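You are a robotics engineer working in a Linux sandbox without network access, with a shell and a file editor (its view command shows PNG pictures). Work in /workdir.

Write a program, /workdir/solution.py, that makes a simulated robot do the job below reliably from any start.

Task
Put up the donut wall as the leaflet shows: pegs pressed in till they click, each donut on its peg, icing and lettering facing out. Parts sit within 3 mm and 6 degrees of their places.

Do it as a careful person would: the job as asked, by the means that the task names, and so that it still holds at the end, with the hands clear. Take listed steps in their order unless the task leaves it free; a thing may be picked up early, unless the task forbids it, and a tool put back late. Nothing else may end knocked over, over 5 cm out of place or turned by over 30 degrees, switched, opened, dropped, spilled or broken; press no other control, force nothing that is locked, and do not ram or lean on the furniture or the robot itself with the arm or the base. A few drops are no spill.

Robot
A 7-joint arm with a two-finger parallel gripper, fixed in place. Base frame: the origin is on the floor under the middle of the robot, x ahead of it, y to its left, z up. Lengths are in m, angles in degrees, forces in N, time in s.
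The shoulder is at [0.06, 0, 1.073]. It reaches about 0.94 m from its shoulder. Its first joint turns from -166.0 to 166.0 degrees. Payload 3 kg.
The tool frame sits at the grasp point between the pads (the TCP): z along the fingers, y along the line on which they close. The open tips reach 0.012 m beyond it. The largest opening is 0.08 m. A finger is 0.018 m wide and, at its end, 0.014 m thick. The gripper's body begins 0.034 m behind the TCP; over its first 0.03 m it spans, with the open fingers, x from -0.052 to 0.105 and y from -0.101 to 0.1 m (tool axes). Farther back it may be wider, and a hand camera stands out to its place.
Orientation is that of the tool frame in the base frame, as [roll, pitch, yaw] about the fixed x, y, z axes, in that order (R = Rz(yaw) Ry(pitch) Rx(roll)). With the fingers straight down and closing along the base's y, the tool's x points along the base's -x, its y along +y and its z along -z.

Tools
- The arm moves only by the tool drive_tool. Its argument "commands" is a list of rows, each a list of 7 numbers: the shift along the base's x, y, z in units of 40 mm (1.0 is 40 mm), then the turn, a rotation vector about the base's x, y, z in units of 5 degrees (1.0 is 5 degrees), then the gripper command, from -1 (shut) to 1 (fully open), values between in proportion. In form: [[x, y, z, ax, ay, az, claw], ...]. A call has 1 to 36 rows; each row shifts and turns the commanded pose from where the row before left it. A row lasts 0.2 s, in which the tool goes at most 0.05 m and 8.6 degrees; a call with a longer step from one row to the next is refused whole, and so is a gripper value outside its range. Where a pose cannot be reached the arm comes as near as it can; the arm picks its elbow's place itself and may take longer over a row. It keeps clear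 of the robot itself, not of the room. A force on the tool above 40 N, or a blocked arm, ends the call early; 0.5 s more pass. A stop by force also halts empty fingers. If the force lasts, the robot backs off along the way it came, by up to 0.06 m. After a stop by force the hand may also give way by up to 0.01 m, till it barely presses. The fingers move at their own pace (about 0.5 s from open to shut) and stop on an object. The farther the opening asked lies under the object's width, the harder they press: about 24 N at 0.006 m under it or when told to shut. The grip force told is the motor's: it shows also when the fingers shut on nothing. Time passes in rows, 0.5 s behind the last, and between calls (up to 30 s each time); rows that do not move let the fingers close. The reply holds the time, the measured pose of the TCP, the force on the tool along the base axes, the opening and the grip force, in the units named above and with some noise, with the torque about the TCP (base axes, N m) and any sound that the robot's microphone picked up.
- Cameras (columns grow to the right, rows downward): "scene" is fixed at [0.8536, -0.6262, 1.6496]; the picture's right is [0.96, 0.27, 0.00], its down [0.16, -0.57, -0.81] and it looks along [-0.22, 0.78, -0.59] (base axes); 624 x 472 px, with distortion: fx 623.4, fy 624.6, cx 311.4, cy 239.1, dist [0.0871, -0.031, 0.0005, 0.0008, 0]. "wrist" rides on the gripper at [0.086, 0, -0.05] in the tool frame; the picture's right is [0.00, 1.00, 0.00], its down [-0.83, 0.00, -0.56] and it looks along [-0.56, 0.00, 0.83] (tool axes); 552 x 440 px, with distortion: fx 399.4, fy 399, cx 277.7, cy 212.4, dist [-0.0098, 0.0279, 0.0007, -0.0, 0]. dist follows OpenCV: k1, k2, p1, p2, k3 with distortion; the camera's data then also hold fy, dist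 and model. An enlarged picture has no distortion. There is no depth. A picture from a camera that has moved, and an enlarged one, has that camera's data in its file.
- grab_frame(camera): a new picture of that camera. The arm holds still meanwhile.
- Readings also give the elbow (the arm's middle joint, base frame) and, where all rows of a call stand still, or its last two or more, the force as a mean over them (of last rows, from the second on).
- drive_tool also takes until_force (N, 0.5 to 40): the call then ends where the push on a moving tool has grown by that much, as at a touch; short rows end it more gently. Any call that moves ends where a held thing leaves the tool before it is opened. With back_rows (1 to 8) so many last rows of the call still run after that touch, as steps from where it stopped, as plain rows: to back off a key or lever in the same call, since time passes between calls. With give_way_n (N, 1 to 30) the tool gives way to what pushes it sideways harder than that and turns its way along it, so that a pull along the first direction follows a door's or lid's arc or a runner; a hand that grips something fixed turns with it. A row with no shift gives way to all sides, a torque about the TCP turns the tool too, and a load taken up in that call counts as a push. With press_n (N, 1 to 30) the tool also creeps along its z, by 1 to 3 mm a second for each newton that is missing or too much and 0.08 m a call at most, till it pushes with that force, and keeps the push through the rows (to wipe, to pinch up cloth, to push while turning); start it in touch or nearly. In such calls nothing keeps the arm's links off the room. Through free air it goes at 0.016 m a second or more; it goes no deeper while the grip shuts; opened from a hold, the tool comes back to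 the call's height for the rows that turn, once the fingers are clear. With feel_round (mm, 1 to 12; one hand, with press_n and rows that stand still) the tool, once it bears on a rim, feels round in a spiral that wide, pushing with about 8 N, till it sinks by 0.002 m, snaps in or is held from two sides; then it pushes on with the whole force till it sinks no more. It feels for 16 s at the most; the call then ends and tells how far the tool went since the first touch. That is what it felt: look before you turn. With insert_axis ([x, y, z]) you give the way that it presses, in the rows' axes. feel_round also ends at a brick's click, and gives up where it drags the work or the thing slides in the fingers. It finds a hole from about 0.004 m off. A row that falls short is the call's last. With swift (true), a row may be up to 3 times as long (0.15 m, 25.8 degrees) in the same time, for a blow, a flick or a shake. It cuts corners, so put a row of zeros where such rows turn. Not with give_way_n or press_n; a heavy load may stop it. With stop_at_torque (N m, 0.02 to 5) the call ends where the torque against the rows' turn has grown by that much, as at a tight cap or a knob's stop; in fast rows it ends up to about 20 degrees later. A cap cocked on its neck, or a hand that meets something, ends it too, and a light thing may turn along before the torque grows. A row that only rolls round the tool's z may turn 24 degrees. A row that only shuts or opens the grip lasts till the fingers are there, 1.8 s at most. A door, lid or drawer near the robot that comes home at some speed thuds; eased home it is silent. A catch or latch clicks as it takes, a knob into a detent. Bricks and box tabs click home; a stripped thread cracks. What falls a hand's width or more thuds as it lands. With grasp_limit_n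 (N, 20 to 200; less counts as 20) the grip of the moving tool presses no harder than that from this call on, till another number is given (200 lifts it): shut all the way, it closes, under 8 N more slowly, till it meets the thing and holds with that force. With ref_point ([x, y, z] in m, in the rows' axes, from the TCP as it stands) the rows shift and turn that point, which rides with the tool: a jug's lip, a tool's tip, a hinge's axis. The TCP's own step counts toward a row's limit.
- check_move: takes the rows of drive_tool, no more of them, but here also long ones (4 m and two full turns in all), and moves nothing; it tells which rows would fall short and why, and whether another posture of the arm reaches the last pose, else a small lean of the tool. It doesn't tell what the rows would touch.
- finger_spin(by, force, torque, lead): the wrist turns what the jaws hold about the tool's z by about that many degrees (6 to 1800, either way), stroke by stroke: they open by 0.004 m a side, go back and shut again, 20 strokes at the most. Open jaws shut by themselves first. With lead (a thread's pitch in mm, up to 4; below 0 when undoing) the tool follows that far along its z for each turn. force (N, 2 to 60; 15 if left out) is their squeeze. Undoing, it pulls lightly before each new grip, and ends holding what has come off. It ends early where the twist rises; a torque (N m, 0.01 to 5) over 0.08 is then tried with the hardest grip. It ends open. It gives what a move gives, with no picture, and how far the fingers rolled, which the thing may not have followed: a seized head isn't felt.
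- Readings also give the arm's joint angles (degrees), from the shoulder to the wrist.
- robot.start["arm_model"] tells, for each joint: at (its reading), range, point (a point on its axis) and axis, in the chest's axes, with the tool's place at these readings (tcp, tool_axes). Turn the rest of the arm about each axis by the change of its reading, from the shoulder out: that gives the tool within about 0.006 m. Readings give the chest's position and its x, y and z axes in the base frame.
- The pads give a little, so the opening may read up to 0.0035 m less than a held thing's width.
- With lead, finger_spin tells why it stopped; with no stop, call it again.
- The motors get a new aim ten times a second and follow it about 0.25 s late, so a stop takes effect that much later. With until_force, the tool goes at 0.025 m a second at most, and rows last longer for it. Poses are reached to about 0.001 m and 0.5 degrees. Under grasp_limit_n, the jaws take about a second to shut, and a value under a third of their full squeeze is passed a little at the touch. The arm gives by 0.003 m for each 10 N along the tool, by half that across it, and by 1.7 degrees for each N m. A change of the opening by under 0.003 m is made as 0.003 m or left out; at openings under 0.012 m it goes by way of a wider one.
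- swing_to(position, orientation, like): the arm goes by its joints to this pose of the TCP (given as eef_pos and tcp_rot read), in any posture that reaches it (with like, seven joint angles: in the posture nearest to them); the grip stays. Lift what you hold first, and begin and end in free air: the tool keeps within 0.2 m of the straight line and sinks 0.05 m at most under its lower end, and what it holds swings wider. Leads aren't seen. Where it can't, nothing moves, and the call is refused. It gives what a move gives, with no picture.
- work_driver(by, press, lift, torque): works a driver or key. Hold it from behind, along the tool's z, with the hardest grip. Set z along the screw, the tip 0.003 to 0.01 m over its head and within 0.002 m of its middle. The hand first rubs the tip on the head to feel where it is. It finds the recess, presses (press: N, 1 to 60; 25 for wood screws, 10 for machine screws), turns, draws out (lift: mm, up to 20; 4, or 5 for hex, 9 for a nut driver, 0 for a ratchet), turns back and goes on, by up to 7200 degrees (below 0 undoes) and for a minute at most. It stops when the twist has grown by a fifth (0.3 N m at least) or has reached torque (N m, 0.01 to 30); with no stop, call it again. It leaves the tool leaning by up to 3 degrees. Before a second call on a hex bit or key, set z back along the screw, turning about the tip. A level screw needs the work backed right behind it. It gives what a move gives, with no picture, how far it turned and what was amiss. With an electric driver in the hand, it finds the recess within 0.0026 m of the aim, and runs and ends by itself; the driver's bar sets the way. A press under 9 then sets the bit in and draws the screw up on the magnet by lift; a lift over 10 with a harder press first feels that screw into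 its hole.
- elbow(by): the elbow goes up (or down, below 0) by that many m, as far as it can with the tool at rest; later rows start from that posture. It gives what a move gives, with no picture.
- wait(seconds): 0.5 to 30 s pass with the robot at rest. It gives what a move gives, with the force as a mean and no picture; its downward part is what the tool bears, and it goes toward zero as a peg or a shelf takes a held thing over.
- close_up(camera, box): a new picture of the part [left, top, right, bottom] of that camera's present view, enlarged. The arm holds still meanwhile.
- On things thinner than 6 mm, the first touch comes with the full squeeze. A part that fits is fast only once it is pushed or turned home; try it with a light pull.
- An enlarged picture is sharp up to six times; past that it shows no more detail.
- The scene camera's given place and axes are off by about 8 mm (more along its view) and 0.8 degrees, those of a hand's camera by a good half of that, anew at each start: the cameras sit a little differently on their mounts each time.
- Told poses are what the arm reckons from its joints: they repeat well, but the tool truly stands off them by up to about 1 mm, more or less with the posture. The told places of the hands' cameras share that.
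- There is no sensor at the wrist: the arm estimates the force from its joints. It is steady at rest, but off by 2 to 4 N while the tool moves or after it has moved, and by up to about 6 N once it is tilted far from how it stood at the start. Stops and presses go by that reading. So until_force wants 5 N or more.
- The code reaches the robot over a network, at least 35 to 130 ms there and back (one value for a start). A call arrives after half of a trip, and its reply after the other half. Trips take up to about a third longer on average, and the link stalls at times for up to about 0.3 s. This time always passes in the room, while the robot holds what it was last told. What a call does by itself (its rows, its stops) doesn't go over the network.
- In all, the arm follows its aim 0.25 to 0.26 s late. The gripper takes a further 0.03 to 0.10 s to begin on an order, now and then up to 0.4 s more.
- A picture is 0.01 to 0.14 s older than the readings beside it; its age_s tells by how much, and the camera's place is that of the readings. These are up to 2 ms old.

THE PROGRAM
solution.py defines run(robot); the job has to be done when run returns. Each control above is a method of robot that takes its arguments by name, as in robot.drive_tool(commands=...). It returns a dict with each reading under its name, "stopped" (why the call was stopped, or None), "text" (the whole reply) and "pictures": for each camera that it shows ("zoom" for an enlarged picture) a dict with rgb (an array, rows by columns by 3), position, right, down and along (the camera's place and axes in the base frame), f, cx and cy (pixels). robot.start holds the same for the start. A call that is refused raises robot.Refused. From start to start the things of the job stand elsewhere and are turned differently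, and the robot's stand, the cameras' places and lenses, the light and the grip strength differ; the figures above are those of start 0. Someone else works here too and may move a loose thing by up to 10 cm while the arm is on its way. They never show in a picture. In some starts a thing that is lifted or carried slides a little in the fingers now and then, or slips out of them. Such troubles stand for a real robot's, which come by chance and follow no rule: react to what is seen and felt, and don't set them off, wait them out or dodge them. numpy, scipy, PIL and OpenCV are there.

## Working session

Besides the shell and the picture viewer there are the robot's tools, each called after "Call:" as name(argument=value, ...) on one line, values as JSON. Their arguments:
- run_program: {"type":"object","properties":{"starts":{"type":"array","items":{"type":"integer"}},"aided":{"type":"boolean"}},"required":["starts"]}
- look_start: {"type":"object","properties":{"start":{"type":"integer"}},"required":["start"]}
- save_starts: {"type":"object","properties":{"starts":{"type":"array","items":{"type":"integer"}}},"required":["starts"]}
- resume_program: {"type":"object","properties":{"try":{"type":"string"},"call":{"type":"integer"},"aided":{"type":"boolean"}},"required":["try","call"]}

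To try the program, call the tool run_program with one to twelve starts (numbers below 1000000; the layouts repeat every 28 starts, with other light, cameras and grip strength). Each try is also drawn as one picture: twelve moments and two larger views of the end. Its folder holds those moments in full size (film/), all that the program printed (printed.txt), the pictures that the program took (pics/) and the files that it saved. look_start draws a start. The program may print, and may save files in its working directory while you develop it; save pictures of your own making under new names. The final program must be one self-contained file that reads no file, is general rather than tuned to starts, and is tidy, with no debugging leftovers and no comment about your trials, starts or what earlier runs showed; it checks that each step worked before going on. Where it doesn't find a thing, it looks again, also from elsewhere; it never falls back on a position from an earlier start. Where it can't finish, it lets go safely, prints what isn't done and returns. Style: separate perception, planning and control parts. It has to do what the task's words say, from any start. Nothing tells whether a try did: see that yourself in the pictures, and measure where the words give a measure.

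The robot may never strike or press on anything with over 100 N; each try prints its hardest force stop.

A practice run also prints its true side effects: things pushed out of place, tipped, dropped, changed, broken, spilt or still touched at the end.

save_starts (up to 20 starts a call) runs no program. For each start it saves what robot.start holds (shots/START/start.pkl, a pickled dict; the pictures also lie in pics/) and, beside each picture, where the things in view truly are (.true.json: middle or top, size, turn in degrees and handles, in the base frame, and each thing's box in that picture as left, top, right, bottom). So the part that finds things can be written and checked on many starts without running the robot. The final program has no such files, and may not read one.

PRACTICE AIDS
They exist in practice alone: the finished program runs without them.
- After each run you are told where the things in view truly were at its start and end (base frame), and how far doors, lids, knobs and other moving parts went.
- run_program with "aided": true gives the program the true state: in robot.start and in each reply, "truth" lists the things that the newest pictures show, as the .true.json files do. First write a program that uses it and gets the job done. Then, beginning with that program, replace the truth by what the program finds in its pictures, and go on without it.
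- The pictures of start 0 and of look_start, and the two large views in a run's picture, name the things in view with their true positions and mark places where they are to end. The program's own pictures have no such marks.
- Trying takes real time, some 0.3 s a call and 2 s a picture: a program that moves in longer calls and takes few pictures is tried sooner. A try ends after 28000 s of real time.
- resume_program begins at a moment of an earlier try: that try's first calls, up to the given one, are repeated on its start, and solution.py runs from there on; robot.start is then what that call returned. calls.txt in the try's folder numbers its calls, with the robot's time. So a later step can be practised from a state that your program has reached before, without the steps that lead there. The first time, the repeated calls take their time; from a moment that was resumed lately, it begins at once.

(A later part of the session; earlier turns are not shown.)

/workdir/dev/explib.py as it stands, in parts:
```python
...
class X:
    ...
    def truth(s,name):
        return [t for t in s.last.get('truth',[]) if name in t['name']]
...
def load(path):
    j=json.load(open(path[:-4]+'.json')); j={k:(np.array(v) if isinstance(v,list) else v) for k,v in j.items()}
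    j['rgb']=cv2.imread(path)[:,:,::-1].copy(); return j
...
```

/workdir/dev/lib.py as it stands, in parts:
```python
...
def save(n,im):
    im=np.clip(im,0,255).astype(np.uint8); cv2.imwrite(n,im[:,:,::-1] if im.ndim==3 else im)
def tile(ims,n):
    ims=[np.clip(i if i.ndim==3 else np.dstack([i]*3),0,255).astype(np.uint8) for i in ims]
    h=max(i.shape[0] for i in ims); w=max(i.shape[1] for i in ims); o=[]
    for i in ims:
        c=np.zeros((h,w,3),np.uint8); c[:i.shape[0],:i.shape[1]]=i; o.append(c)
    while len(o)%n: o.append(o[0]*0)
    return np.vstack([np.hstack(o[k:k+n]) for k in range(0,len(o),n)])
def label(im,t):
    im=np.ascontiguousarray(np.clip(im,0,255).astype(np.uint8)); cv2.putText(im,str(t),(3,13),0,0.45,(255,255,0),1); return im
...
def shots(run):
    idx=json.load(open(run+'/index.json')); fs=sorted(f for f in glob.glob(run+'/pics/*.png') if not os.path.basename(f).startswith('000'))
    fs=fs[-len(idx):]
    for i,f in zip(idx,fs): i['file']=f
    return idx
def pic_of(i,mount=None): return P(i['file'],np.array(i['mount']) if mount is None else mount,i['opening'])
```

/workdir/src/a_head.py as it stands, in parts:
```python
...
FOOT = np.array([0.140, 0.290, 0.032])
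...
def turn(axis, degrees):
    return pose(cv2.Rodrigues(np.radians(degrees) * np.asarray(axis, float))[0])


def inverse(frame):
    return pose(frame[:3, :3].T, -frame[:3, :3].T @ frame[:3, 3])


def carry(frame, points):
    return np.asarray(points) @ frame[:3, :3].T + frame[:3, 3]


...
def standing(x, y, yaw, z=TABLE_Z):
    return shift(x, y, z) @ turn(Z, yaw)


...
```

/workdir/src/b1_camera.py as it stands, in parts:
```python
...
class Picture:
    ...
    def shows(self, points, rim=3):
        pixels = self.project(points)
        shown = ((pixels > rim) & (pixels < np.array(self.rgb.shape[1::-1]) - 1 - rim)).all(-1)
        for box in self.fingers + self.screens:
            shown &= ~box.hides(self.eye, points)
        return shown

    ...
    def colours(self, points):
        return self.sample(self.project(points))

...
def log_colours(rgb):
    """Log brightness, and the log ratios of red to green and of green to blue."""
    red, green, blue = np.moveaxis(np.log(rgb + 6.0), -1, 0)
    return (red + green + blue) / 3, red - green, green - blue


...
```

```bash
cd /workdir && cat src/d1_arm.py dev/lib.py dev/dbg.py dev/g1.py dev/show.py
```

```text
# ------------------------------------------------------------------------------------------------
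# Control: the arm
# ------------------------------------------------------------------------------------------------
class Dropped(Trouble):
    """The held thing has left the fingers."""


class Arm:
    """Moves the robot and keeps track of its commanded pose, its grip and what it has heard."""

    def __init__(self, robot, room):
        self.robot, self.room = robot, room
        self.reading = robot.start
        self.aim = self.tool
        self.width = 0.08
        self.load = []
        self.mount = np.eye(4)
        self.clicked = False
        self.random = np.random.default_rng(0)

    @property
    def tool(self):
        rotation = Rotation.from_euler("xyz", self.reading["tcp_rot"], degrees=True)
        return pose(rotation.as_matrix(), self.reading["eef_pos"])

    @property
    def joints(self):
        return np.radians(self.reading["joint angles"])

    @property
    def force(self):
        return np.array(self.reading.get("mean force", self.reading["force"]))

    @property
    def opening(self):
        return self.reading["opening"]

    def _note(self, reading):
        self.reading = reading
        self.clicked |= any("heard" in line and ("snap" in line or "click" in line)
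                            for line in reading["text"].splitlines())
        if reading["stopped"]:
            self.aim = self.tool

    def _drive(self, steps, **options):
        """Runs rows of (shift, rotation vector). Returns whether all of them ran."""
        claw = float(np.clip(self.width / 0.04 - 1, -1, 1))
        rows = [[*map(float, way / 0.04), *map(float, twist / 5), claw] for way, twist in steps]
        for first in range(0, len(rows), 36):
            self._note(self.robot.drive_tool(commands=rows[first:first + 36], **options))
            if self.reading["stopped"]:
                return False
        return True

    def through(self, goals, speed=0.15, **options):
        """Moves the commanded pose in straight lines through the goals. Returns whether it got there."""
        steps = []
        for goal in goals:
            way, twist = difference(self.aim, goal)
            rows = max(np.linalg.norm(way) / (0.2 * speed), np.linalg.norm(twist) / min(7.0, 60 * speed))
            shares = np.ones(1 + int(rows)) if rows < 2 else np.r_[0.3, 0.7, np.ones(int(rows)), 0.6, 0.2]
            steps += [(way * share, twist * share) for share in shares / shares.sum()]
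            self.aim = goal
        return self._drive(steps, **options)

    def move(self, *goals, speed=0.15):
        """A move through free air, which has to arrive."""
        if not self.through(goals, speed) and "left the tool" in self.reading["stopped"]:
            self.through(goals[-1:], speed)
        distance, angle = apart(self.tool, goals[-1])
        if distance > 0.008 or angle > 4:
            self.aim = self.tool
            raise Trouble("the arm did not get to where it was sent")

    def arrive(self, goal, speed=0.08, point=(0, 0, 0), within=0.0005):
        """A move through free air that brings this point of the tool exactly to its place."""
        self.move(goal, speed=speed)
        for _ in range(3):
            miss = carry(goal, point) - carry(self.tool, point)
            if np.linalg.norm(miss) < within:
                break
            self.through([shift(miss) @ self.aim], speed)
        if apart(self.aim, self.tool)[0] > 0.002:
            self.aim = self.tool

    def press(self, newtons, axis, feel=None):
        """Pushes along the axis, if asked feeling round for a hole first."""
        options = {"feel_round": feel} if feel else {}
        self._drive([(np.zeros(3), np.zeros(3))] * 10, press_n=newtons, insert_axis=list(map(float, axis)), **options)
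        self.aim = self.tool

    def grip(self, width, **options):
        self.width = width
        self._drive([(np.zeros(3), np.zeros(3))], **options)

    def rest(self, seconds=0.5):
        self._note(self.robot.wait(seconds=seconds))

    def _swing(self, joints, splits=2):
        tool = forward(joints)[0]
        with warnings.catch_warnings():
            warnings.simplefilter("ignore")
            angles = Rotation.from_matrix(tool[:3, :3]).as_euler("xyz", degrees=True)
        try:
            reading = self.robot.swing_to(position=place(tool).tolist(), orientation=angles.tolist(),
                                          like=np.degrees(joints).tolist())
        except self.robot.Refused:
            return splits > 0 and self._swing((self.joints + joints) / 2, splits - 1) and self._swing(joints, splits - 1)
        self.aim = tool
        self._note(reading)
        return not reading["stopped"]

    def travel(self, goal):
        """Goes to a posture by a route that keeps clear of the room."""
        for _ in range(4):
            route = self.room.route(self.joints, goal, self.opening, self.load, self.random)
            if route is None:
                continue
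            stops = [self.joints]
            for node in route:
                stops += list(np.linspace(stops[-1], node, 2 + int(joint_distance(stops[-1], node) / 1.3))[1:])
            if all(self._swing(stop) for stop in stops[1:]):
                return
        raise Trouble("found no way for the arm")

    def look(self, zoom_on=None, radius=0.0):
        """A picture of the hand's camera, if asked enlarged round a point."""
        if zoom_on is None:
            return Picture(self.robot.grab_frame(camera="wrist")["pictures"]["wrist"], self.mount, self.opening)
        whole = Picture(self.robot.start["pictures"]["wrist"], self.mount, self.opening)
        whole.told = self.tool @ CAMERA
        size = np.array(whole.rgb.shape[1::-1])
        half = size * np.clip(radius * whole.scale(zoom_on) / size[1], 1 / 12, 1 / 2)
        middle = np.clip(whole.project(zoom_on), half, size - half)
        shot = self.robot.close_up(camera="wrist", box=np.r_[middle - half, middle + half].round().astype(int).tolist())
        return Picture(shot["pictures"]["zoom"], self.mount, self.opening)


import sys, json, glob, os, pickle, time
exec(''.join(open(f).read() for f in sorted(glob.glob('/workdir/src/[a-c]*.py'))))
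np.set_printoptions(precision=4,suppress=True,linewidth=180)
def raw(path):
    j=json.load(open(path[:-4]+'.json')); j['rgb']=cv2.imread(path)[:,:,::-1].copy(); return j
def save(n,im):
    im=np.clip(im,0,255).astype(np.uint8); cv2.imwrite(n,im[:,:,::-1] if im.ndim==3 else im)
def tile(ims,n):
    ims=[np.clip(i if i.ndim==3 else np.dstack([i]*3),0,255).astype(np.uint8) for i in ims]
    h=max(i.shape[0] for i in ims); w=max(i.shape[1] for i in ims); o=[]
    for i in ims:
        c=np.zeros((h,w,3),np.uint8); c[:i.shape[0],:i.shape[1]]=i; o.append(c)
    while len(o)%n: o.append(o[0]*0)
    return np.vstack([np.hstack(o[k:k+n]) for k in range(0,len(o),n)])
def label(im,t):
    im=np.ascontiguousarray(np.clip(im,0,255).astype(np.uint8)); cv2.putText(im,str(t),(3,13),0,0.45,(255,255,0),1); return im
def P(path,mount=np.eye(4),opening=0.08): return Picture(raw(path),mount,opening)
def draw(pic,outline,frame,im=None,col=(0,255,0),k=1):
    im=cv2.resize(pic.rgb,None,fx=k,fy=k,interpolation=cv2.INTER_CUBIC).clip(0,255).astype(np.uint8) if im is None else im
    pts=carry(frame,outline(carry(inverse(frame),pic.eye))[:,0]); pts=pts[pic.shows(pts)]
    for u in pic.project(pts): cv2.circle(im,tuple(int(round(c*16)) for c in (u+0.5)*k-0.5),10,col,-1,cv2.LINE_AA,4)
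    return im
def shots(run):
    idx=json.load(open(run+'/index.json')); fs=sorted(f for f in glob.glob(run+'/pics/*.png') if not os.path.basename(f).startswith('000'))
    fs=fs[-len(idx):]
    for i,f in zip(idx,fs): i['file']=f
    return idx
def pic_of(i,mount=None): return P(i['file'],np.array(i['mount']) if mount is None else mount,i['opening'])
import json, io, contextlib
class Spy:
    """wraps the robot: keeps truth and an index of pictures"""
    def __init__(s,robot):
        s._r=robot; s.start=robot.start; s.Refused=robot.Refused; s.n=0; s.index=[]; s.truth=list(robot.start.get('truth',[])); s.tag=''; s.last=robot.start; s.pics=0
    def __getattr__(s,name):
        f=getattr(s._r,name)
        def call(**kw):
            s.n+=1
            try: r=f(**kw)
            except s.Refused as e: s.log('%d REFUSED %s %s'%(s.n,name,e)); raise
            if 'eef_pos' in r:
                s.last=r
                extra=[l for l in r['text'].splitlines() if l.startswith(('heard','the tool went'))]
                s.log('%d %s %s t %.0f p %s F %s op %.4f g %.1f q %s %s %s'%(s.n,name,{k:v for k,v in kw.items() if k not in('commands','position','orientation','like','insert_axis')} or '',r['time'],r['eef_pos'],r['force'],r['opening'],r['grip_force'],np.round(r['joint angles']).astype(int).tolist(),(r['stopped'] or '')[:70],extra or ''))
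            if r.get('pictures'):
                s.truth=r.get('truth',[]); s.pics+=1
                s.index.append(dict(n=s.n,tag=s.tag,kind=list(r['pictures'])[0],opening=s.last['opening'],truth=s.truth,mount=None if s.arm is None else s.arm.mount.tolist()))
                json.dump(s.index,open('index.json','w'))
                s.log('%d PIC #%d %s'%(s.n,s.pics-1,s.tag))
            return r
        return call
    arm=None
    def log(s,t):
        with open('log.txt','a') as f: f.write(t+'\n')
    def things(s,name): return [t for t in s.truth if name in t['name']]
def run(robot):
    robot=Spy(robot); room=Room(); arm=Arm(robot,room); robot.arm=arm; T={}
    def keep():
        for t in robot.truth:
            T[(t['name'],tuple(np.round(t['centre'],2)))]=t
    def see(tag,options,zoom=None):
        ch=room.choose([(c,[t],None) for c,t in options if room.hand_gap(t,0.08)[0]>0.02],arm.joints)
        if ch is None: robot.log('NO VIEW '+tag); print('NO VIEW',tag); return None
        arm.travel(ch[0]); robot.tag=tag; p=arm.look(); keep()
        if zoom: arm.look(*zoom)
        return p
    keep()
    arm.move(shift(0,0,1.15-arm.tool[2,3])@arm.tool)
    for az in (40,5,75):
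        p=see('search',[(0,viewpoint(SHOULDER*[1,1,0]+0.62*bearing(az)+TABLE_Z*Z,az,74,0.58))])
        F=find_foot(p)
        if F is not None: break
    room.furnish(F); f=heading(F[:,0])
    for tag,x,y in (('right',-0.08,-0.27),('left',-0.03,0.30)):
        t=carry(F,[x,y,0]); a=heading(t-SHOULDER)
        see(tag,[(0.02*(80-e),viewpoint(t,a,e,0.54)) for e in (80,72,64,56)])
    L=list(T.values()); get=lambda n:[t for t in L if n in t['name']]
    b=get('peg board')[0]; B=standing(*b['centre'][:2],b['yaw']+90,0.748)
    if B[:3,0]@F[:3,1]<0: B=B@turn(Z,180)
    room.things['board']=[Box.on(B,BOARD+[0,0,0.016]),Box.on(B@shift(0,0,-0.008),BOARD_HOLDER)]
    room.things['unseen']=[Box.between(np.eye(4),(-2,-2,0),(2,2,TABLE_Z+0.06))]
    t=carry(F,[0,0,0.032])
    for k,(az,es,d,roll) in enumerate(((0,(60,52),0.32,0),(-90,(62,70,80),0.28,0),(0,(70,62,54),0.30,180),(90,(62,70,80),0.28,0))):
        see('cal%d'%k,[(0.2*i+0.01*abs(da)+0.01*abs(dr),viewpoint(t,f+az+da*np.sign(-az),e,d,roll+dr)) for i,e in enumerate(es) for da in (0,25) for dr in (0,-30,30)])
    t=carry(F,[0.14,-0.24,0.075])
    see('leaflet',[(0.02*abs(e-45)+0.3*(r==0)+3*(d-0.3),viewpoint(t,f,e,d,r)) for e in (45,55) for r in (0,180) for d in (0.3,0.36)],(carry(F,[0.13,-0.31,0.06]),0.055))
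    t=carry(B,[0,0,0.12]); a=heading(B[:,0])
    see('board',[(0.01*abs(da)+0.02*abs(e-50),viewpoint(t,a+da,e,0.36,r)) for da in (0,-25,-45,25,45) for e in (50,60) for r in (0,180)])
    g=carry(B,[0,0,0.19])
    see('boardtop',[(0.03*abs(th)+0.2*(s<0),downward(g,a+90*s)@turn(Y,th)@shift(0,0,-0.07)) for s in (1,-1) for th in (0,8,-8,16,-16,24,-24)])
    s=get('sign')
    if s:
        s=s[0]; t=np.array(s['centre']); a=s['yaw']+90
        see('sign',[(0.01*abs(da)+0.02*abs(e-55)+2*(d-0.22),viewpoint(t,a+o+da,e,d,r)) for o in (0,180) for da in (0,-25,25,-45,45) for e in (55,40) for r in (0,180) for d in (0.22,0.32)])
        see('signtop',[(0.03*abs(th),downward(t+0.012*Z,a+90*s)@turn(Y,th)@shift(0,0,-0.07)) for s in (1,-1) for th in (0,15,-15,30,-30)])
    else: print('NO SIGN')
    pegs=np.array([t['centre'] for t in get('donut peg')]); t=pegs.mean(0); a=heading(t-SHOULDER)
    see('pegs',[(0.003*abs(da)+0.02*abs(e-70),viewpoint(t,a+da,e,0.25)) for da in range(-180,180,30) for e in (70,56)])
    for p in pegs[[0,-1]]:
        see('peg',[(0,downward(p*[1,1,0]+0.845*Z,az)) for az in range(0,360,30)])
    room.things['unseen']=[Box.between(np.eye(4),(-2,-2,0),(2,2,TABLE_Z+0.025))]
    room.things['pegs']=[Box.on(shift(p*[1,1,0]+0.74*Z),(0.02,0.02,0.06)) for p in pegs]
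    if s: room.things['sign']=[Box.on(standing(*s['centre'][:2],s['yaw']+90),SIGN)]
    for d in get('ring'):
        t=np.array(d['centre']); a=heading(t-SHOULDER)
        if d['tilt']==0 and d is not get('ring')[1] and d is not get('ring')[2] and d is not get('ring')[0]: continue
        opts=lambda az,h:[(0.03*th,shift(t)@turn(bearing(a-90),th)@downward([0,0,-0.0],az)@shift(0,0,-h)) for th in (0,15,30,45)]
        p=see('donut1',[(c+0.002*abs(da-180),T_) for da in (90,135,180,225,270,360) for c,T_ in opts(a+da,0.075)])
        if p is None: continue
        az=heading(p.tool[:,0])
        see('donut2',[(c,T_) for da in (-60,60) for c,T_ in opts(az+da,0.06)])
    json.dump(dict(foot=F.tolist(),things=list(T.values())),open('truth.json','w'))
exec(open('/workdir/dev/lib.py').read())
# usage: show.py ncols scale tagregex runs...
import re
n=int(sys.argv[1]); k=float(sys.argv[2]); ims=[]
for r in sys.argv[4:]:
    for j,i in enumerate(shots(r)):
        if re.search(sys.argv[3],i['tag']+'/'+i['kind']+'#%d$'%j): ims.append(label(cv2.resize(raw(i['file'])['rgb'],None,fx=k,fy=k,interpolation=cv2.INTER_AREA),r.split('start')[-1]+' #%d '%j+i['tag']))
save('dev/g.png',tile(ims,n))
```

View /workdir/start0/pics/000_scene.png

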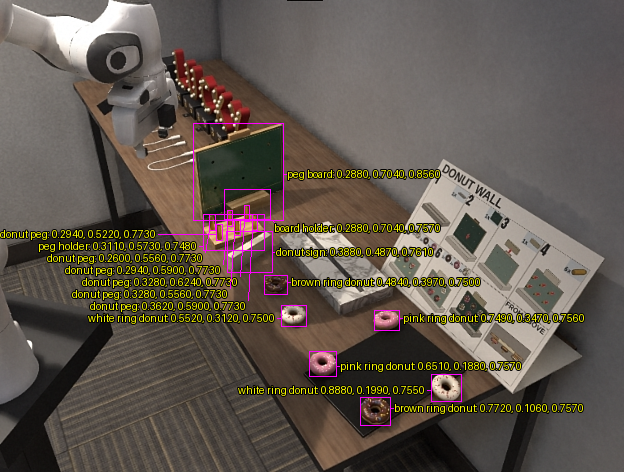

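```bash
cd /workdir && python dev/show.py 4 0.8 '^(right|left)' runs/015_start{10,11,12,13,14,15} && python - <<'E'
import json
t=json.load(open('runs/015_start12/truth.json'))
for x in t['things']: print(x)
E
```

```text
{'name': 'peg board', 'centre': [0.045, 0.64, 0.856], 'size': [0.26, 0.216, 0.012], 'yaw': 63.0, 'tilt': 90, 'foot_top_z': [0.748, 0.964]}
{'name': 'donut sign', 'centre': [0.358, 0.709, 0.761], 'size': [0.13, 0.02, 0.042], 'yaw': 112.0, 'tilt': 0, 'foot_top_z': [0.74, 0.782]}
{'name': 'pink ring donut', 'centre': [0.494, 0.098, 0.756], 'size': [0.054, 0.054, 0.021], 'yaw': -144.0, 'tilt': 17, 'foot_top_z': [0.738, 0.775]}
{'name': 'brown ring donut', 'centre': [0.556, 0.237, 0.757], 'size': [0.054, 0.054, 0.021], 'yaw': -49.0, 'tilt': 0, 'foot_top_z': [0.747, 0.768]}
{'name': 'white ring donut', 'centre': [0.564, 0.333, 0.754], 'size': [0.054, 0.054, 0.021], 'yaw': 54.0, 'tilt': 10, 'foot_top_z': [0.738, 0.77]}
{'name': 'white ring donut', 'centre': [0.423, 0.211, 0.754], 'size': [0.054, 0.054, 0.021], 'yaw': 71.0, 'tilt': 10, 'foot_top_z': [0.737, 0.771]}
{'name': 'pink ring donut', 'centre': [0.719, 0.194, 0.756], 'size': [0.054, 0.054, 0.021], 'yaw': 42.0, 'tilt': 16, 'foot_top_z': [0.739, 0.773]}
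{'name': 'brown ring donut', 'centre': [0.655, 0.29, 0.757], 'size': [0.054, 0.054, 0.021], 'yaw': -156.0, 'tilt': 0, 'foot_top_z': [0.747, 0.768]}
{'name': 'donut peg', 'centre': [0.111, 0.446, 0.773], 'size': [0.012, 0.012, 0.051], 'yaw': -26.0, 'tilt': 0, 'foot_top_z': [0.747, 0.798]}
{'name': 'donut peg', 'centre': [0.132, 0.489, 0.773], 'size': [0.012, 0.012, 0.051], 'yaw': -26.0, 'tilt': 0, 'foot_top_z': [0.747, 0.798]}
{'name': 'donut peg', 'centre': [0.153, 0.533, 0.773], 'size': [0.012, 0.012, 0.051], 'yaw': -26.0, 'tilt': 0, 'foot_top_z': [0.747, 0.798]}
{'name': 'donut peg', 'centre': [0.155, 0.425, 0.773], 'size': [0.012, 0.012, 0.051], 'yaw': -26.0, 'tilt': 0, 'foot_top_z': [0.747, 0.798]}
{'name': 'donut peg', 'centre': [0.176, 0.468, 0.773], 'size': [0.012, 0.012, 0.051], 'yaw': -26.0, 'tilt': 0, 'foot_top_z': [0.747, 0.798]}
{'name': 'donut peg', 'centre': [0.197, 0.512, 0.773], 'size': [0.012, 0.012, 0.051], 'yaw': -26.0, 'tilt': 0, 'foot_top_z': [0.747, 0.798]}
{'name': 'slate platter', 'centre': [0.584, 0.205, 0.743], 'size': [0.18, 0.265, 0.007], 'yaw': -49.0, 'tilt': 0, 'foot_top_z': [0.74, 0.747]}
{'name': 'marble foot', 'centre': [0.417, 0.467, 0.756], 'size': [0.29, 0.14, 0.032], 'yaw': -45.0, 'tilt': 0, 'foot_top_z': [0.74, 0.772]}
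{'name': 'peg holder', 'centre': [0.154, 0.479, 0.748], 'size': [0.084, 0.136, 0.016], 'yaw': -26.0, 'tilt': 0, 'foot_top_z': [0.74, 0.756]}
{'name': 'donut wall leaflet', 'centre': [0.742, 0.423, 0.873], 'size': [0.42, 0.193, 0.265], 'yaw': -45.0, 'tilt': 0, 'foot_top_z': [0.74, 1.005]}
{'name': 'board holder', 'centre': [0.045, 0.64, 0.757], 'size': [0.08, 0.12, 0.035], 'yaw': -27.0, 'tilt': 0, 'foot_top_z': [0.74, 0.775]}
```

View /workdir/dev/g.png

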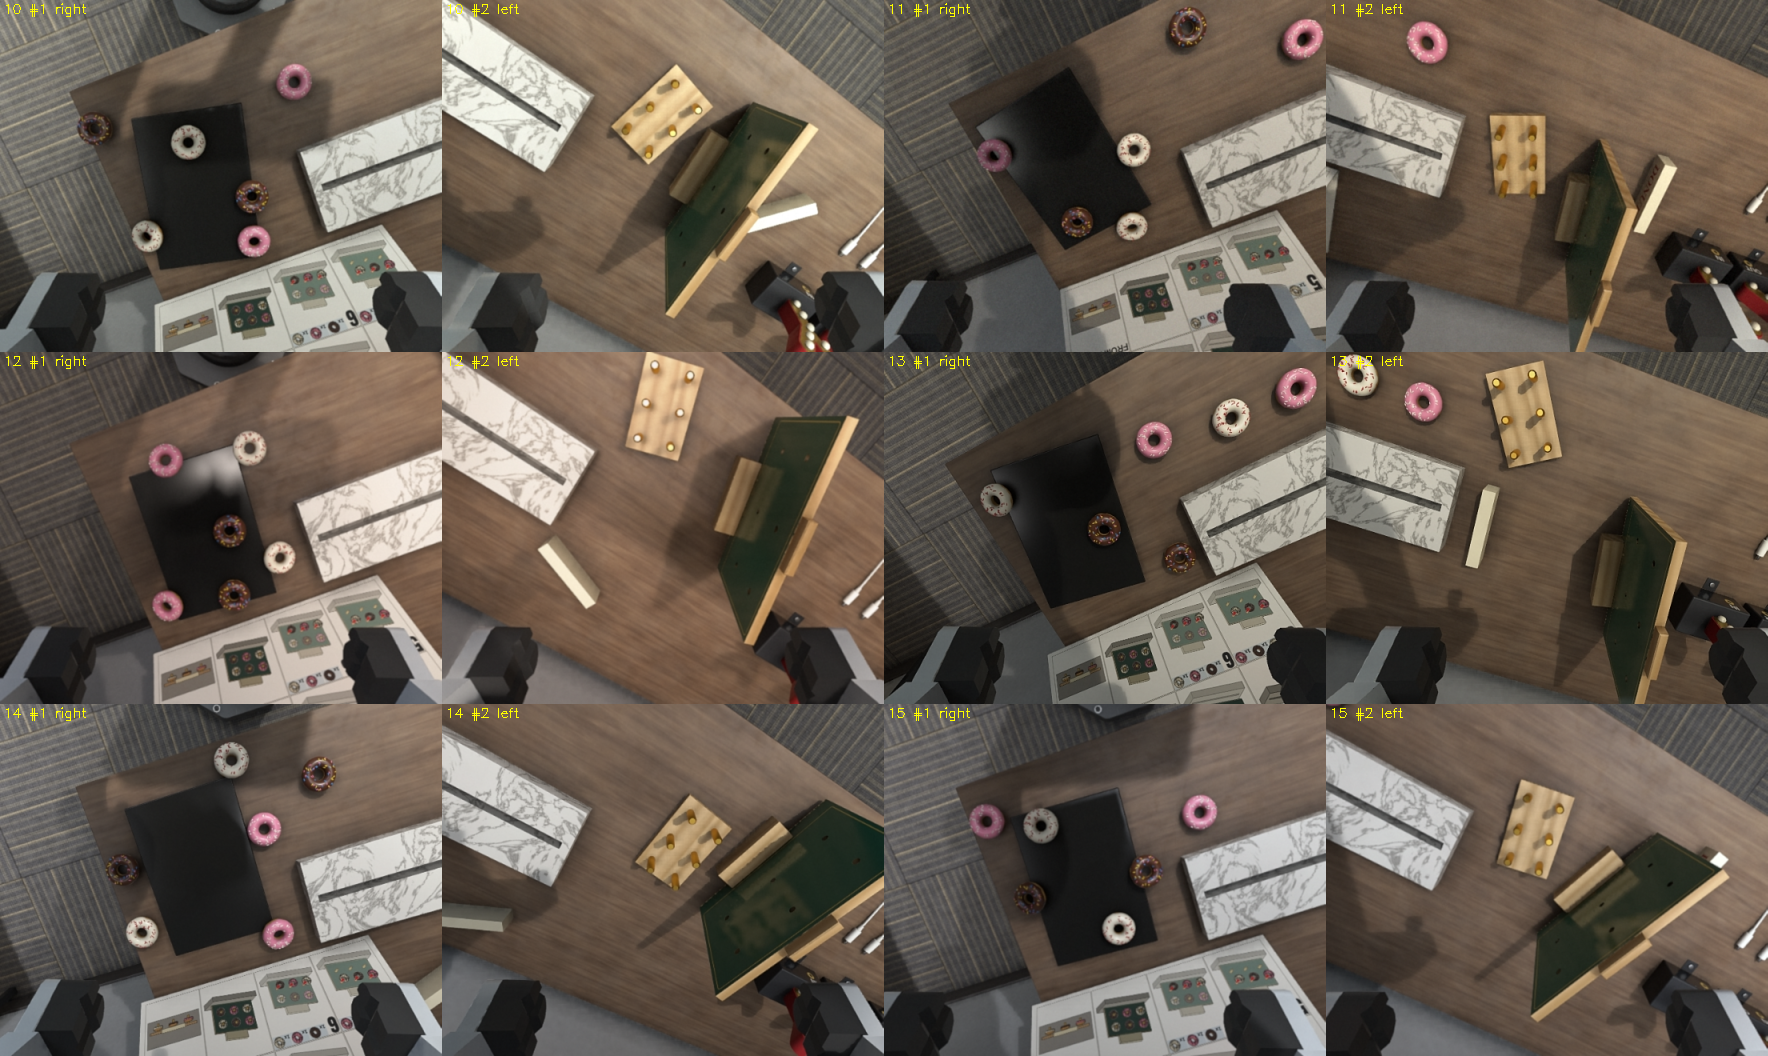

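```bash
cd /workdir && python dev/show.py 4 0.8 '^(board)' runs/015_start{10,11,12,13,14,15}
```

```text
(no output)
```

View /workdir/dev/g.png

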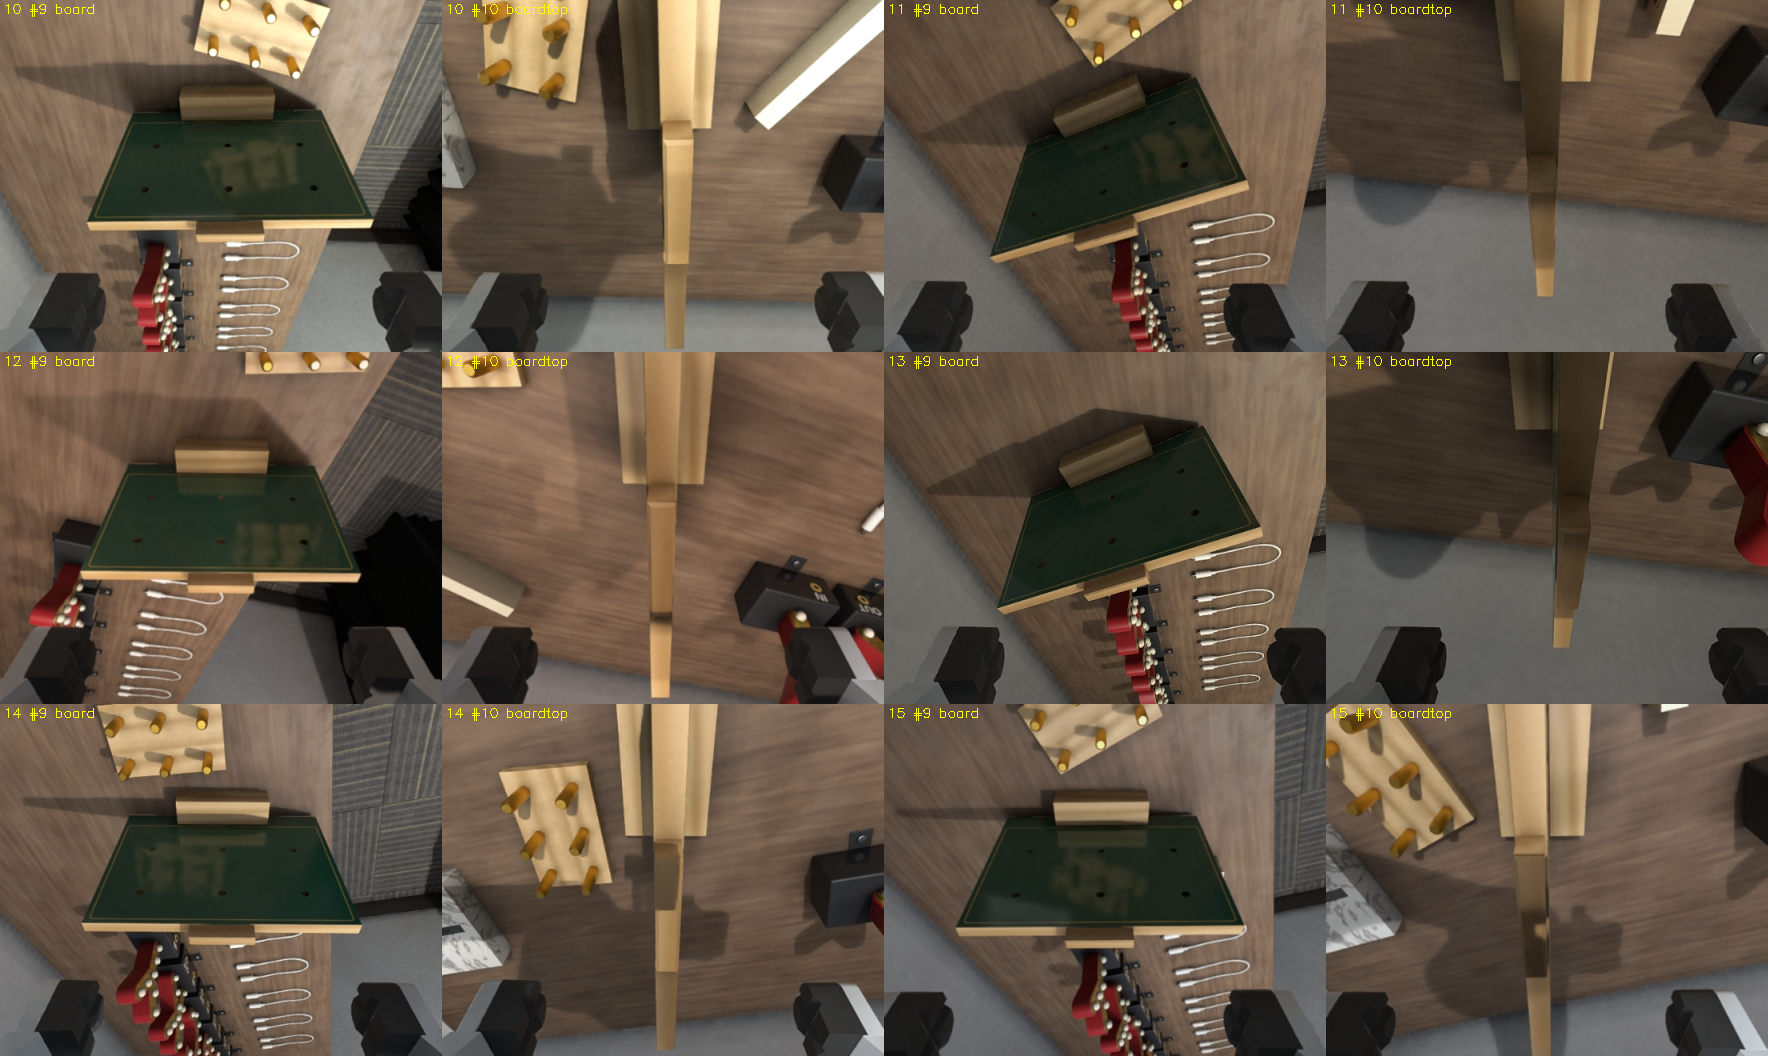

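```bash
cd /workdir && python dev/show.py 6 0.55 '^(sign|peg)' runs/015_start{10,11,12,13,14,15}
```

```text
(no output)
```

View /workdir/dev/g.png

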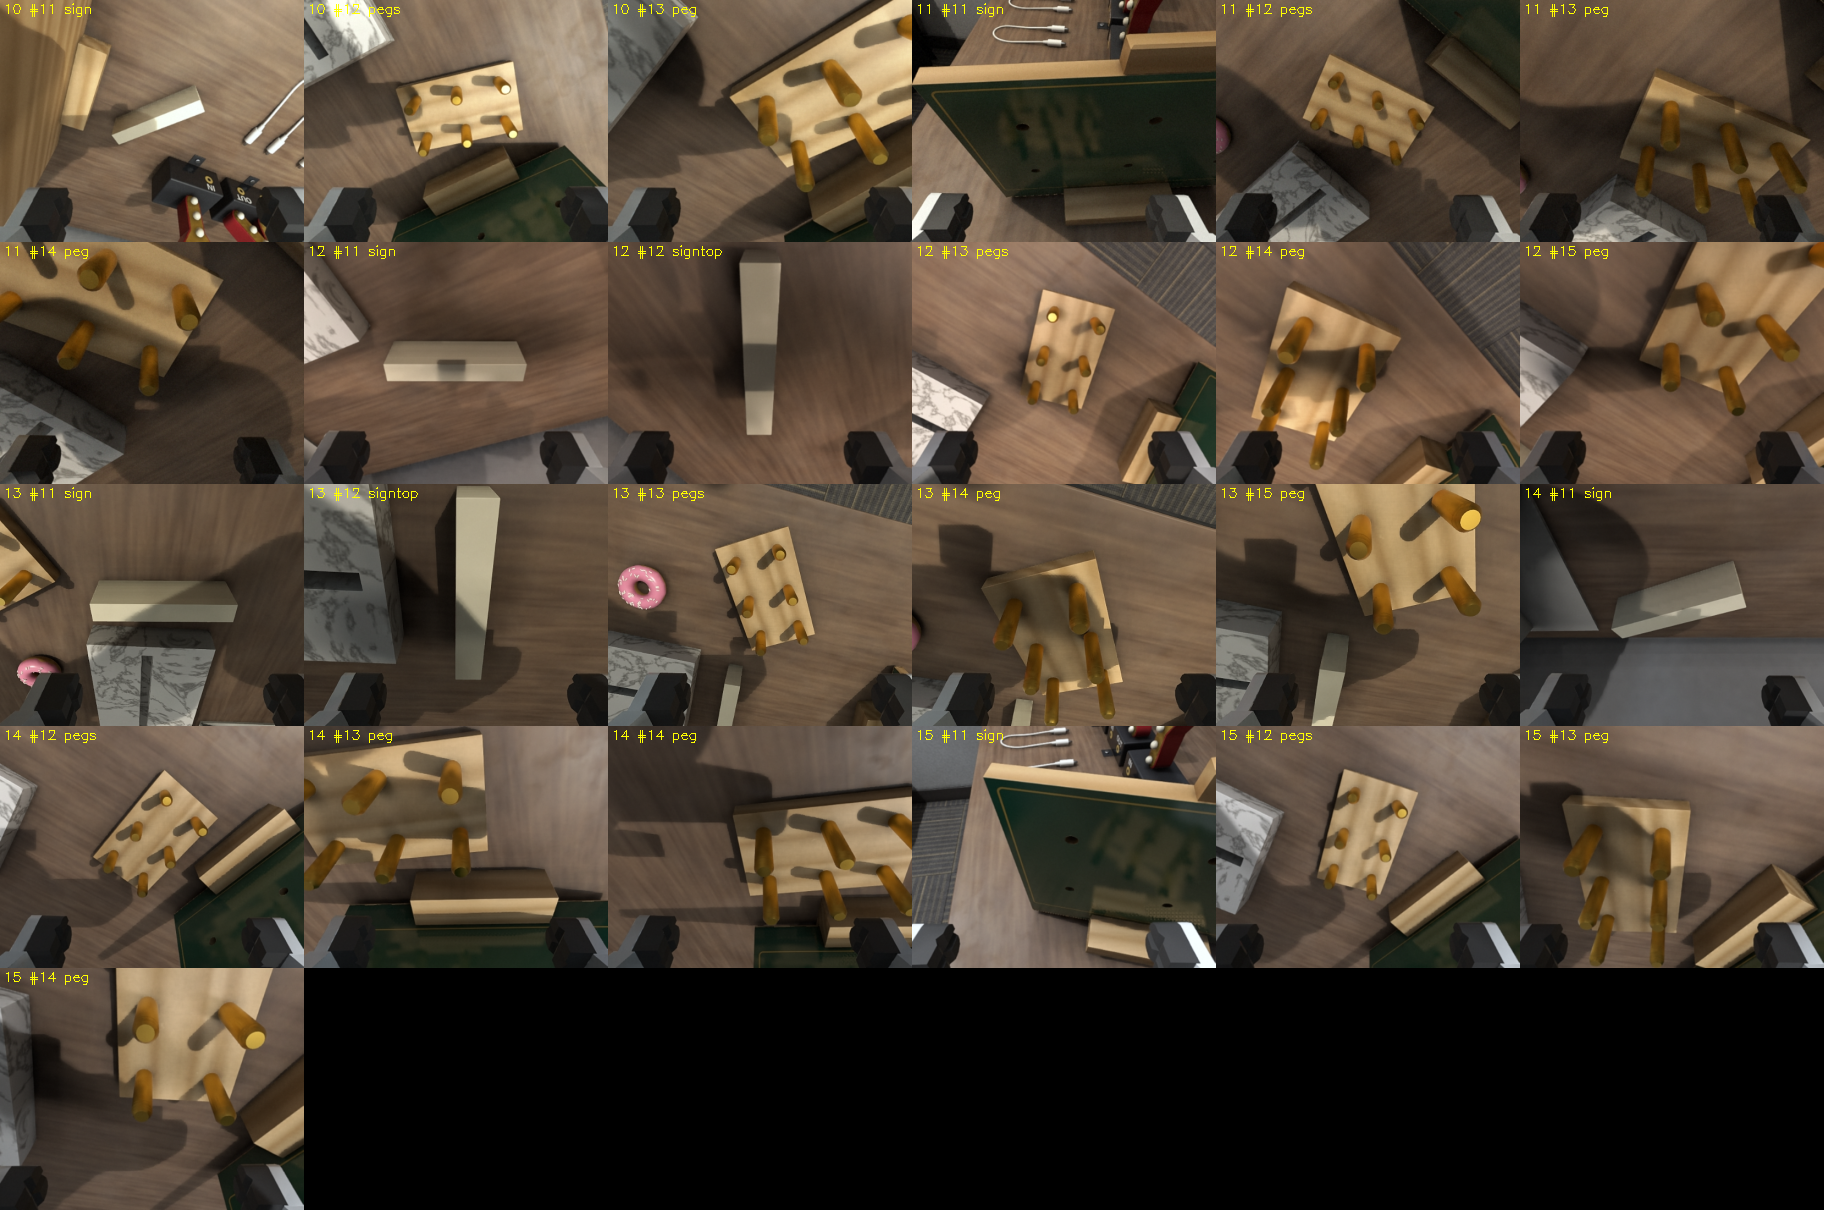

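```bash
cd /workdir && cat runs/015_start12/cal.json | head -c 600; echo; cat > dev/data.py <<'E'
exec(open('/workdir/dev/lib.py').read())
RUNS=sorted([r for r in glob.glob('/workdir/runs/01[45]_start*') if os.path.exists(r+'/cal.json')],key=lambda r:int(r.split('start')[-1]))
class Run:
    def __init__(s,r):
        s.r=r; s.n=int(r.split('start')[-1]); c=json.load(open(r+'/cal.json')); s.mount=np.array(c['mount']); s.foot=np.array(c['foot']); s.idx=shots(r)
        s.things=json.load(open(r+'/truth.json'))['things']; s.gain=np.ones(3)
        ps=s.pics('cal')
        pts=carry(s.foot,[(x,y,FOOT[2]) for x in np.r_[np.arange(-0.06,-0.015,0.004),np.arange(0.012,0.06,0.004)] for y in np.arange(-0.13,0.13,0.004)])
        c=np.concatenate([p.colours(pts[p.shows(pts)]) for p in ps]); c=c[c.max(1)<250]
        c=c[c.sum(1)>np.median(c.sum(1))]; s.white=np.median(c,0); s.gain=180/s.white
    def pics(s,tag):
        out=[]
        for i in s.idx:
            if i['tag'].startswith(tag) and (i['tag']==tag or i['tag'][len(tag):].isdigit()):
                p=pic_of(i,s.mount); p.rgb=p.rgb*s.gain.astype(np.float32); p.truth=i['truth']; out.append(p)
        return out
    def get(s,name,truth=None): return [t for t in (truth or s.things) if name in t['name']]
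    def board(s):
        b=s.get('peg board')[0]; B=standing(*b['centre'][:2],b['yaw']+90,0.748)
        return B if B[:3,0]@s.foot[:3,1]>0 else B@turn(Z,180)
    def sign(s,truth=None):
        b=s.get('sign',truth)
        return standing(*b[0]['centre'][:2],b[0]['yaw']+90) if b else None
    def holder(s):
        b=s.get('peg holder')[0]; return standing(*b['centre'][:2],b['yaw']+90)
R=[Run(r) for r in RUNS]
E
cat > dev/t11.py <<'E'
exec(open('/workdir/dev/data.py').read())
def st(p,pts):
    pts=np.asarray(pts); pts=pts[p.shows(pts)]
    if len(pts)<3: return '      -       '
    l,a,b=log_colours(p.colours(pts)); return '%3d %5.2f %5.2f'%(np.exp(np.median(l))-6,np.median(a),np.median(b))
g=lambda xs,ys,zs:[(x,y,z) for x in xs for y in ys for z in zs]; L=np.linspace
print('n  white          table | green | signtop | signside | holder | peg | boardedge')
for r in R:
    p=r.pics('left')[0]; B=r.board(); S=r.sign(); H=r.holder(); q=r.pics('pegs')[0]
    side=np.sign(carry(inverse(S),p.eye)[0]) if S is not None else 0
    pg=np.array([t['centre'] for t in r.get('donut peg')])
    print('%2d'%r.n,r.white.round(),'|',st(p,carry(r.foot,g(L(0.1,0.2,5),L(0.05,0.25,5),[0]))),'|',st(p,carry(B,g([-0.006],L(-.11,.11,9),L(.05,.18,6)))),'|',
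      st(p,carry(S,g([0],L(-.05,.05,9),[.042]))) if side else '','|',st(p,carry(S,g([side*0.01],L(-.05,.05,9),[.02]))) if side else '','|',st(q,carry(H,g(L(-.06,.06,9),[0,-.038,.038],[.016]))),'|',st(q,pg+0.008*Z),'|',st(p,carry(B,g([0],L(.04,.12,9),[.2]))))
E
python dev/t11.py
```

```text
{"mount": [[0.9999925176489175, -0.0011581394173073186, -0.0036909835097435834, 0.0018223617801814687], [0.001160360097336484, 0.9999991470425813, 0.0005995653042840687, -0.0008569354743514208], [0.003690285981279755, -0.0006038436881105816, 0.9999930085566482, 3.658121267809404e-05], [0.0, 0.0, 0.0, 1.0]], "foot": [[0.7101092393174173, -0.7040915197870506, 0.0, 0.4178834262783618], [0.7040915197870506, 0.7101092393174174, 0.0, 0.46830340828543876], [0.0, 0.0, 1.0, 0.738592234783283], [0.0, 0.0, 0.0, 1.0]]}
n  white          table | green | signtop | signside | holder | peg | boardedge
 5 [210. 204. 190.] |  75  0.18  0.17 |  30 -0.16  0.24 | 189  0.00  0.07 |  94  0.14  0.14 | 124  0.15  0.27 |  40  0.40  1.40 | 132  0.17  0.30
 8 [231. 227. 213.] |  79  0.18  0.16 |  35 -0.30  0.21 | 194 -0.02  0.08 | 107  0.09  0.18 | 122  0.15  0.26 |  42  0.41  1.23 | 141  0.19  0.31
10 [231. 231. 220.] |  75  0.18  0.16 |  34 -0.10  0.27 | 201  0.00 -0.05 | 105  0.08  0.17 | 147  0.14  0.25 |  53  0.39  1.18 | 166  0.11  0.23
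11 [177. 171. 158.] |  62  0.17  0.14 |  38 -0.08  0.24 | 236  0.02  0.11 |  57  0.22  0.24 | 130  0.16  0.31 |  45  0.39  1.31 | 163  0.18  0.32
12 [225. 212. 200.] |  81  0.18  0.16 |  34 -0.13  0.25 | 196 -0.01  0.06 | 105  0.08  0.16 | 120  0.16  0.29 |  48  0.41  1.24 | 147  0.15  0.26
13 [180. 176. 163.] |  69  0.17  0.16 |  30 -0.12  0.25 | 199  0.02  0.10 | 118  0.07  0.16 | 149  0.15  0.27 |  55  0.41  1.35 | 151  0.17  0.29
14 [199. 197. 193.] |  65  0.17  0.15 |  30 -0.21  0.26 | 129  0.01  0.09 |  73  0.01  0.07 | 126  0.16  0.30 |  45  0.39  1.22 | 148  0.18  0.30
15 [202. 203. 203.] |  72  0.18  0.15 |  33 -0.10  0.26 |  43  0.04  0.29 |  32 -0.13  0.24 | 134  0.16  0.27 |  52  0.40  1.21 | 164  0.15  0.24
17 [212. 206. 195.] |  74  0.16  0.15 |  36 -0.04  0.23 | 195  0.02  0.10 | 110  0.08  0.13 | 136  0.16  0.28 |  52  0.39  1.22 | 153  0.16  0.28
18 [230. 221. 201.] |  82  0.18  0.15 |  37 -0.07  0.23 |       -        |       -        | 129  0.16  0.27 |  50  0.40  1.22 | 149  0.16  0.25
19 [223. 206. 192.] |  74  0.18  0.15 |  34 -0.12  0.24 | 148  0.02  0.09 | 118  0.04  0.11 | 151  0.16  0.30 |  59  0.39  1.20 | 173  0.12  0.25
20 [221. 219. 204.] |  73  0.18  0.16 |  35 -0.08  0.25 | 176  0.01  0.09 |  88  0.08  0.16 | 134  0.15  0.25 |  52  0.42  1.20 | 145  0.16  0.25
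21 [221. 207. 188.] |  81  0.18  0.16 |  39 -0.13  0.26 | 208 -0.04  0.06 |  85  0.11  0.14 | 127  0.15  0.26 |  55  0.38  1.18 | 154  0.16  0.28
```

```bash
cd /workdir && cat > dev/t12.py <<'E'
exec(open('/workdir/dev/data.py').read())
ims=[]
for r in R:
    if r.n not in (10,12,14,19): continue
    for p in r.pics('left')+r.pics('sign')[:1]:
        l,a,b=log_colours(cv2.GaussianBlur(p.rgb,(0,0),1))
        ims+= [label(p.rgb,r.n), np.dstack([128+a*700,128+(b-a)*700,128+0*a])]
save('dev/g.png',cv2.resize(tile(ims,4),None,fx=0.75,fy=0.75,interpolation=cv2.INTER_AREA))
E
python dev/t12.py
```

```text
(no output)
```

View /workdir/dev/g.png

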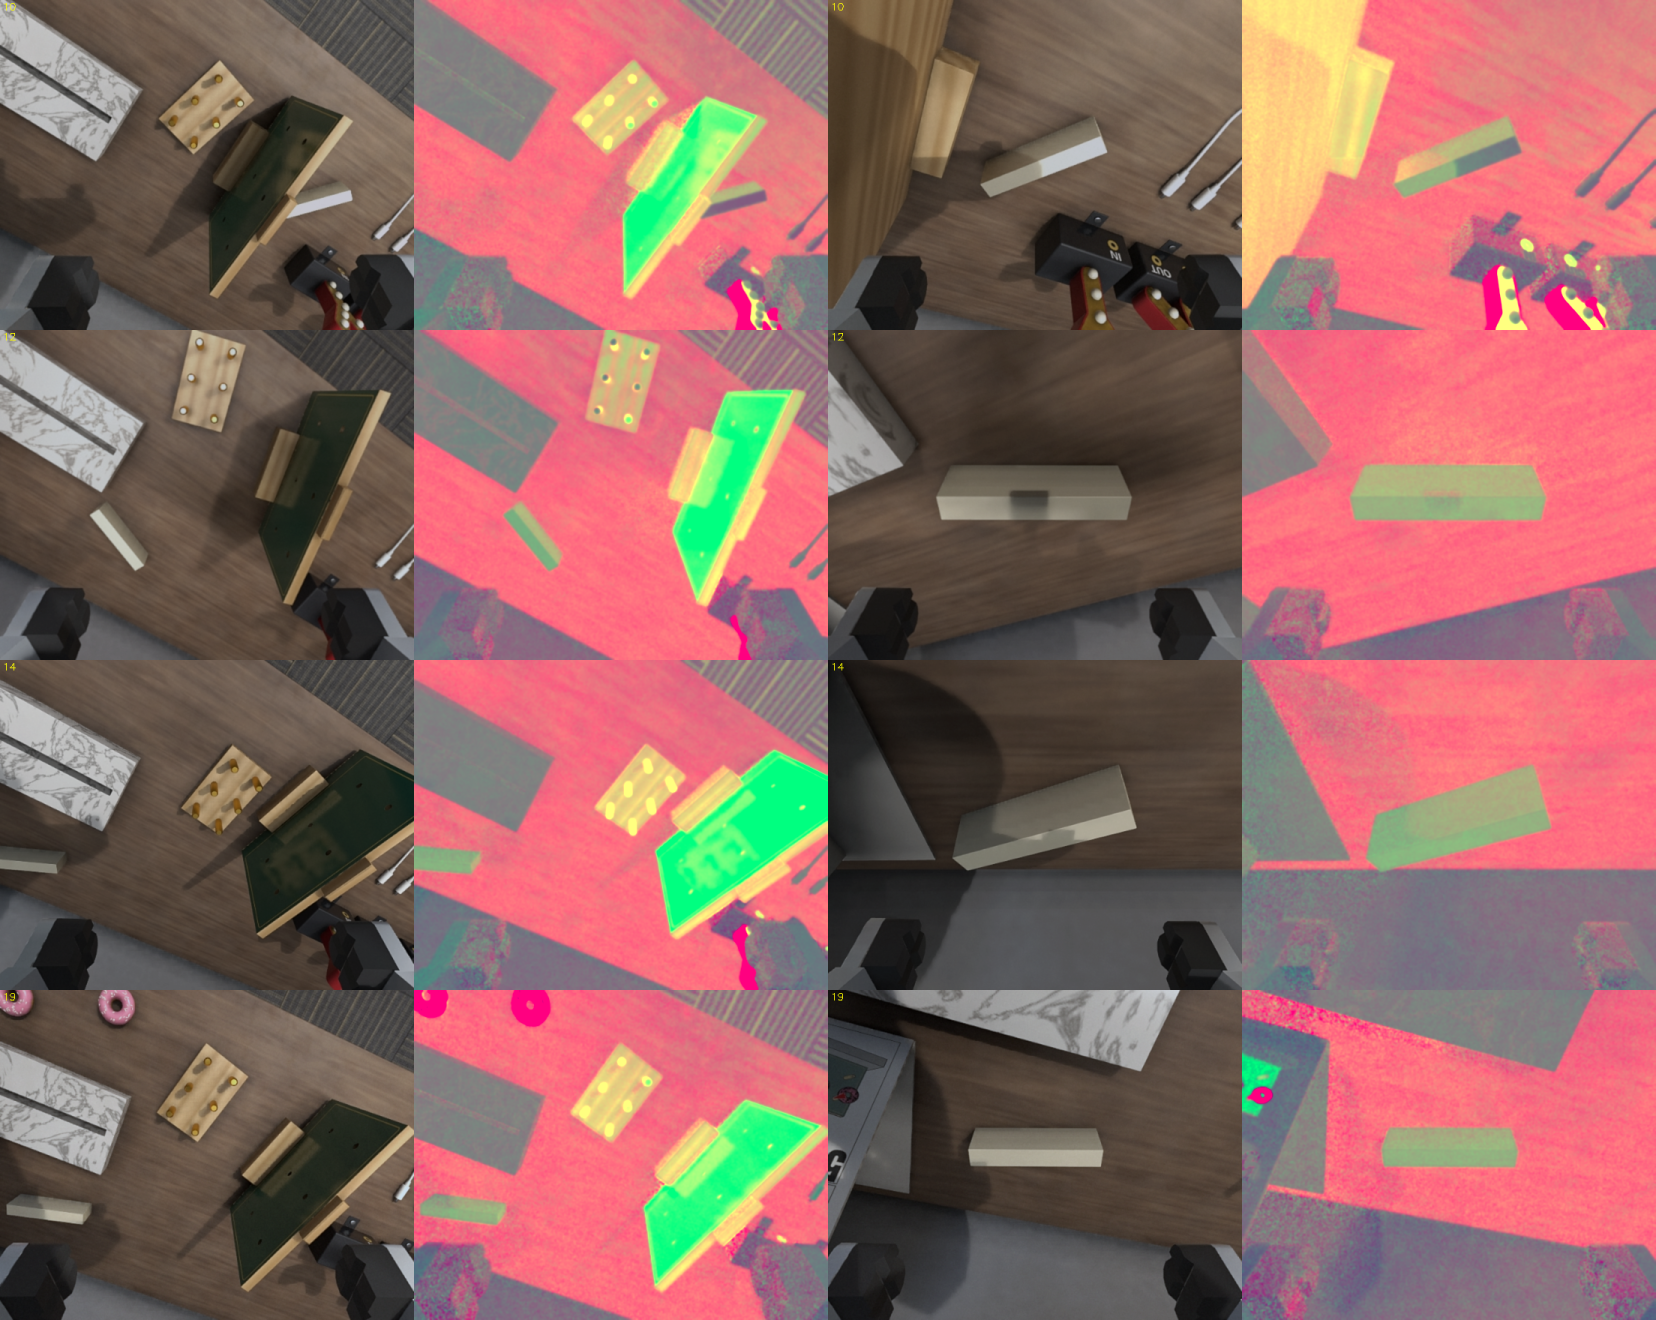

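```bash
cd /workdir && cat > dev/t12.py <<'E'
exec(open('/workdir/dev/data.py').read())
ims=[]
for r in R:
    if r.n not in (11,12,14): continue
    for p in r.pics('right')+r.pics('donut')[:6:2]:
        l,a,b=log_colours(cv2.GaussianBlur(p.rgb,(0,0),1))
        ims+= [np.vstack([label(p.rgb,r.n), np.dstack([60+a*300,128+(b-a)*300,(l-2.5)*60])])]
save('dev/g.png',cv2.resize(tile(ims,6),None,fx=0.58,fy=0.58,interpolation=cv2.INTER_AREA))
E
python dev/t12.py
```

```text
(no output)
```

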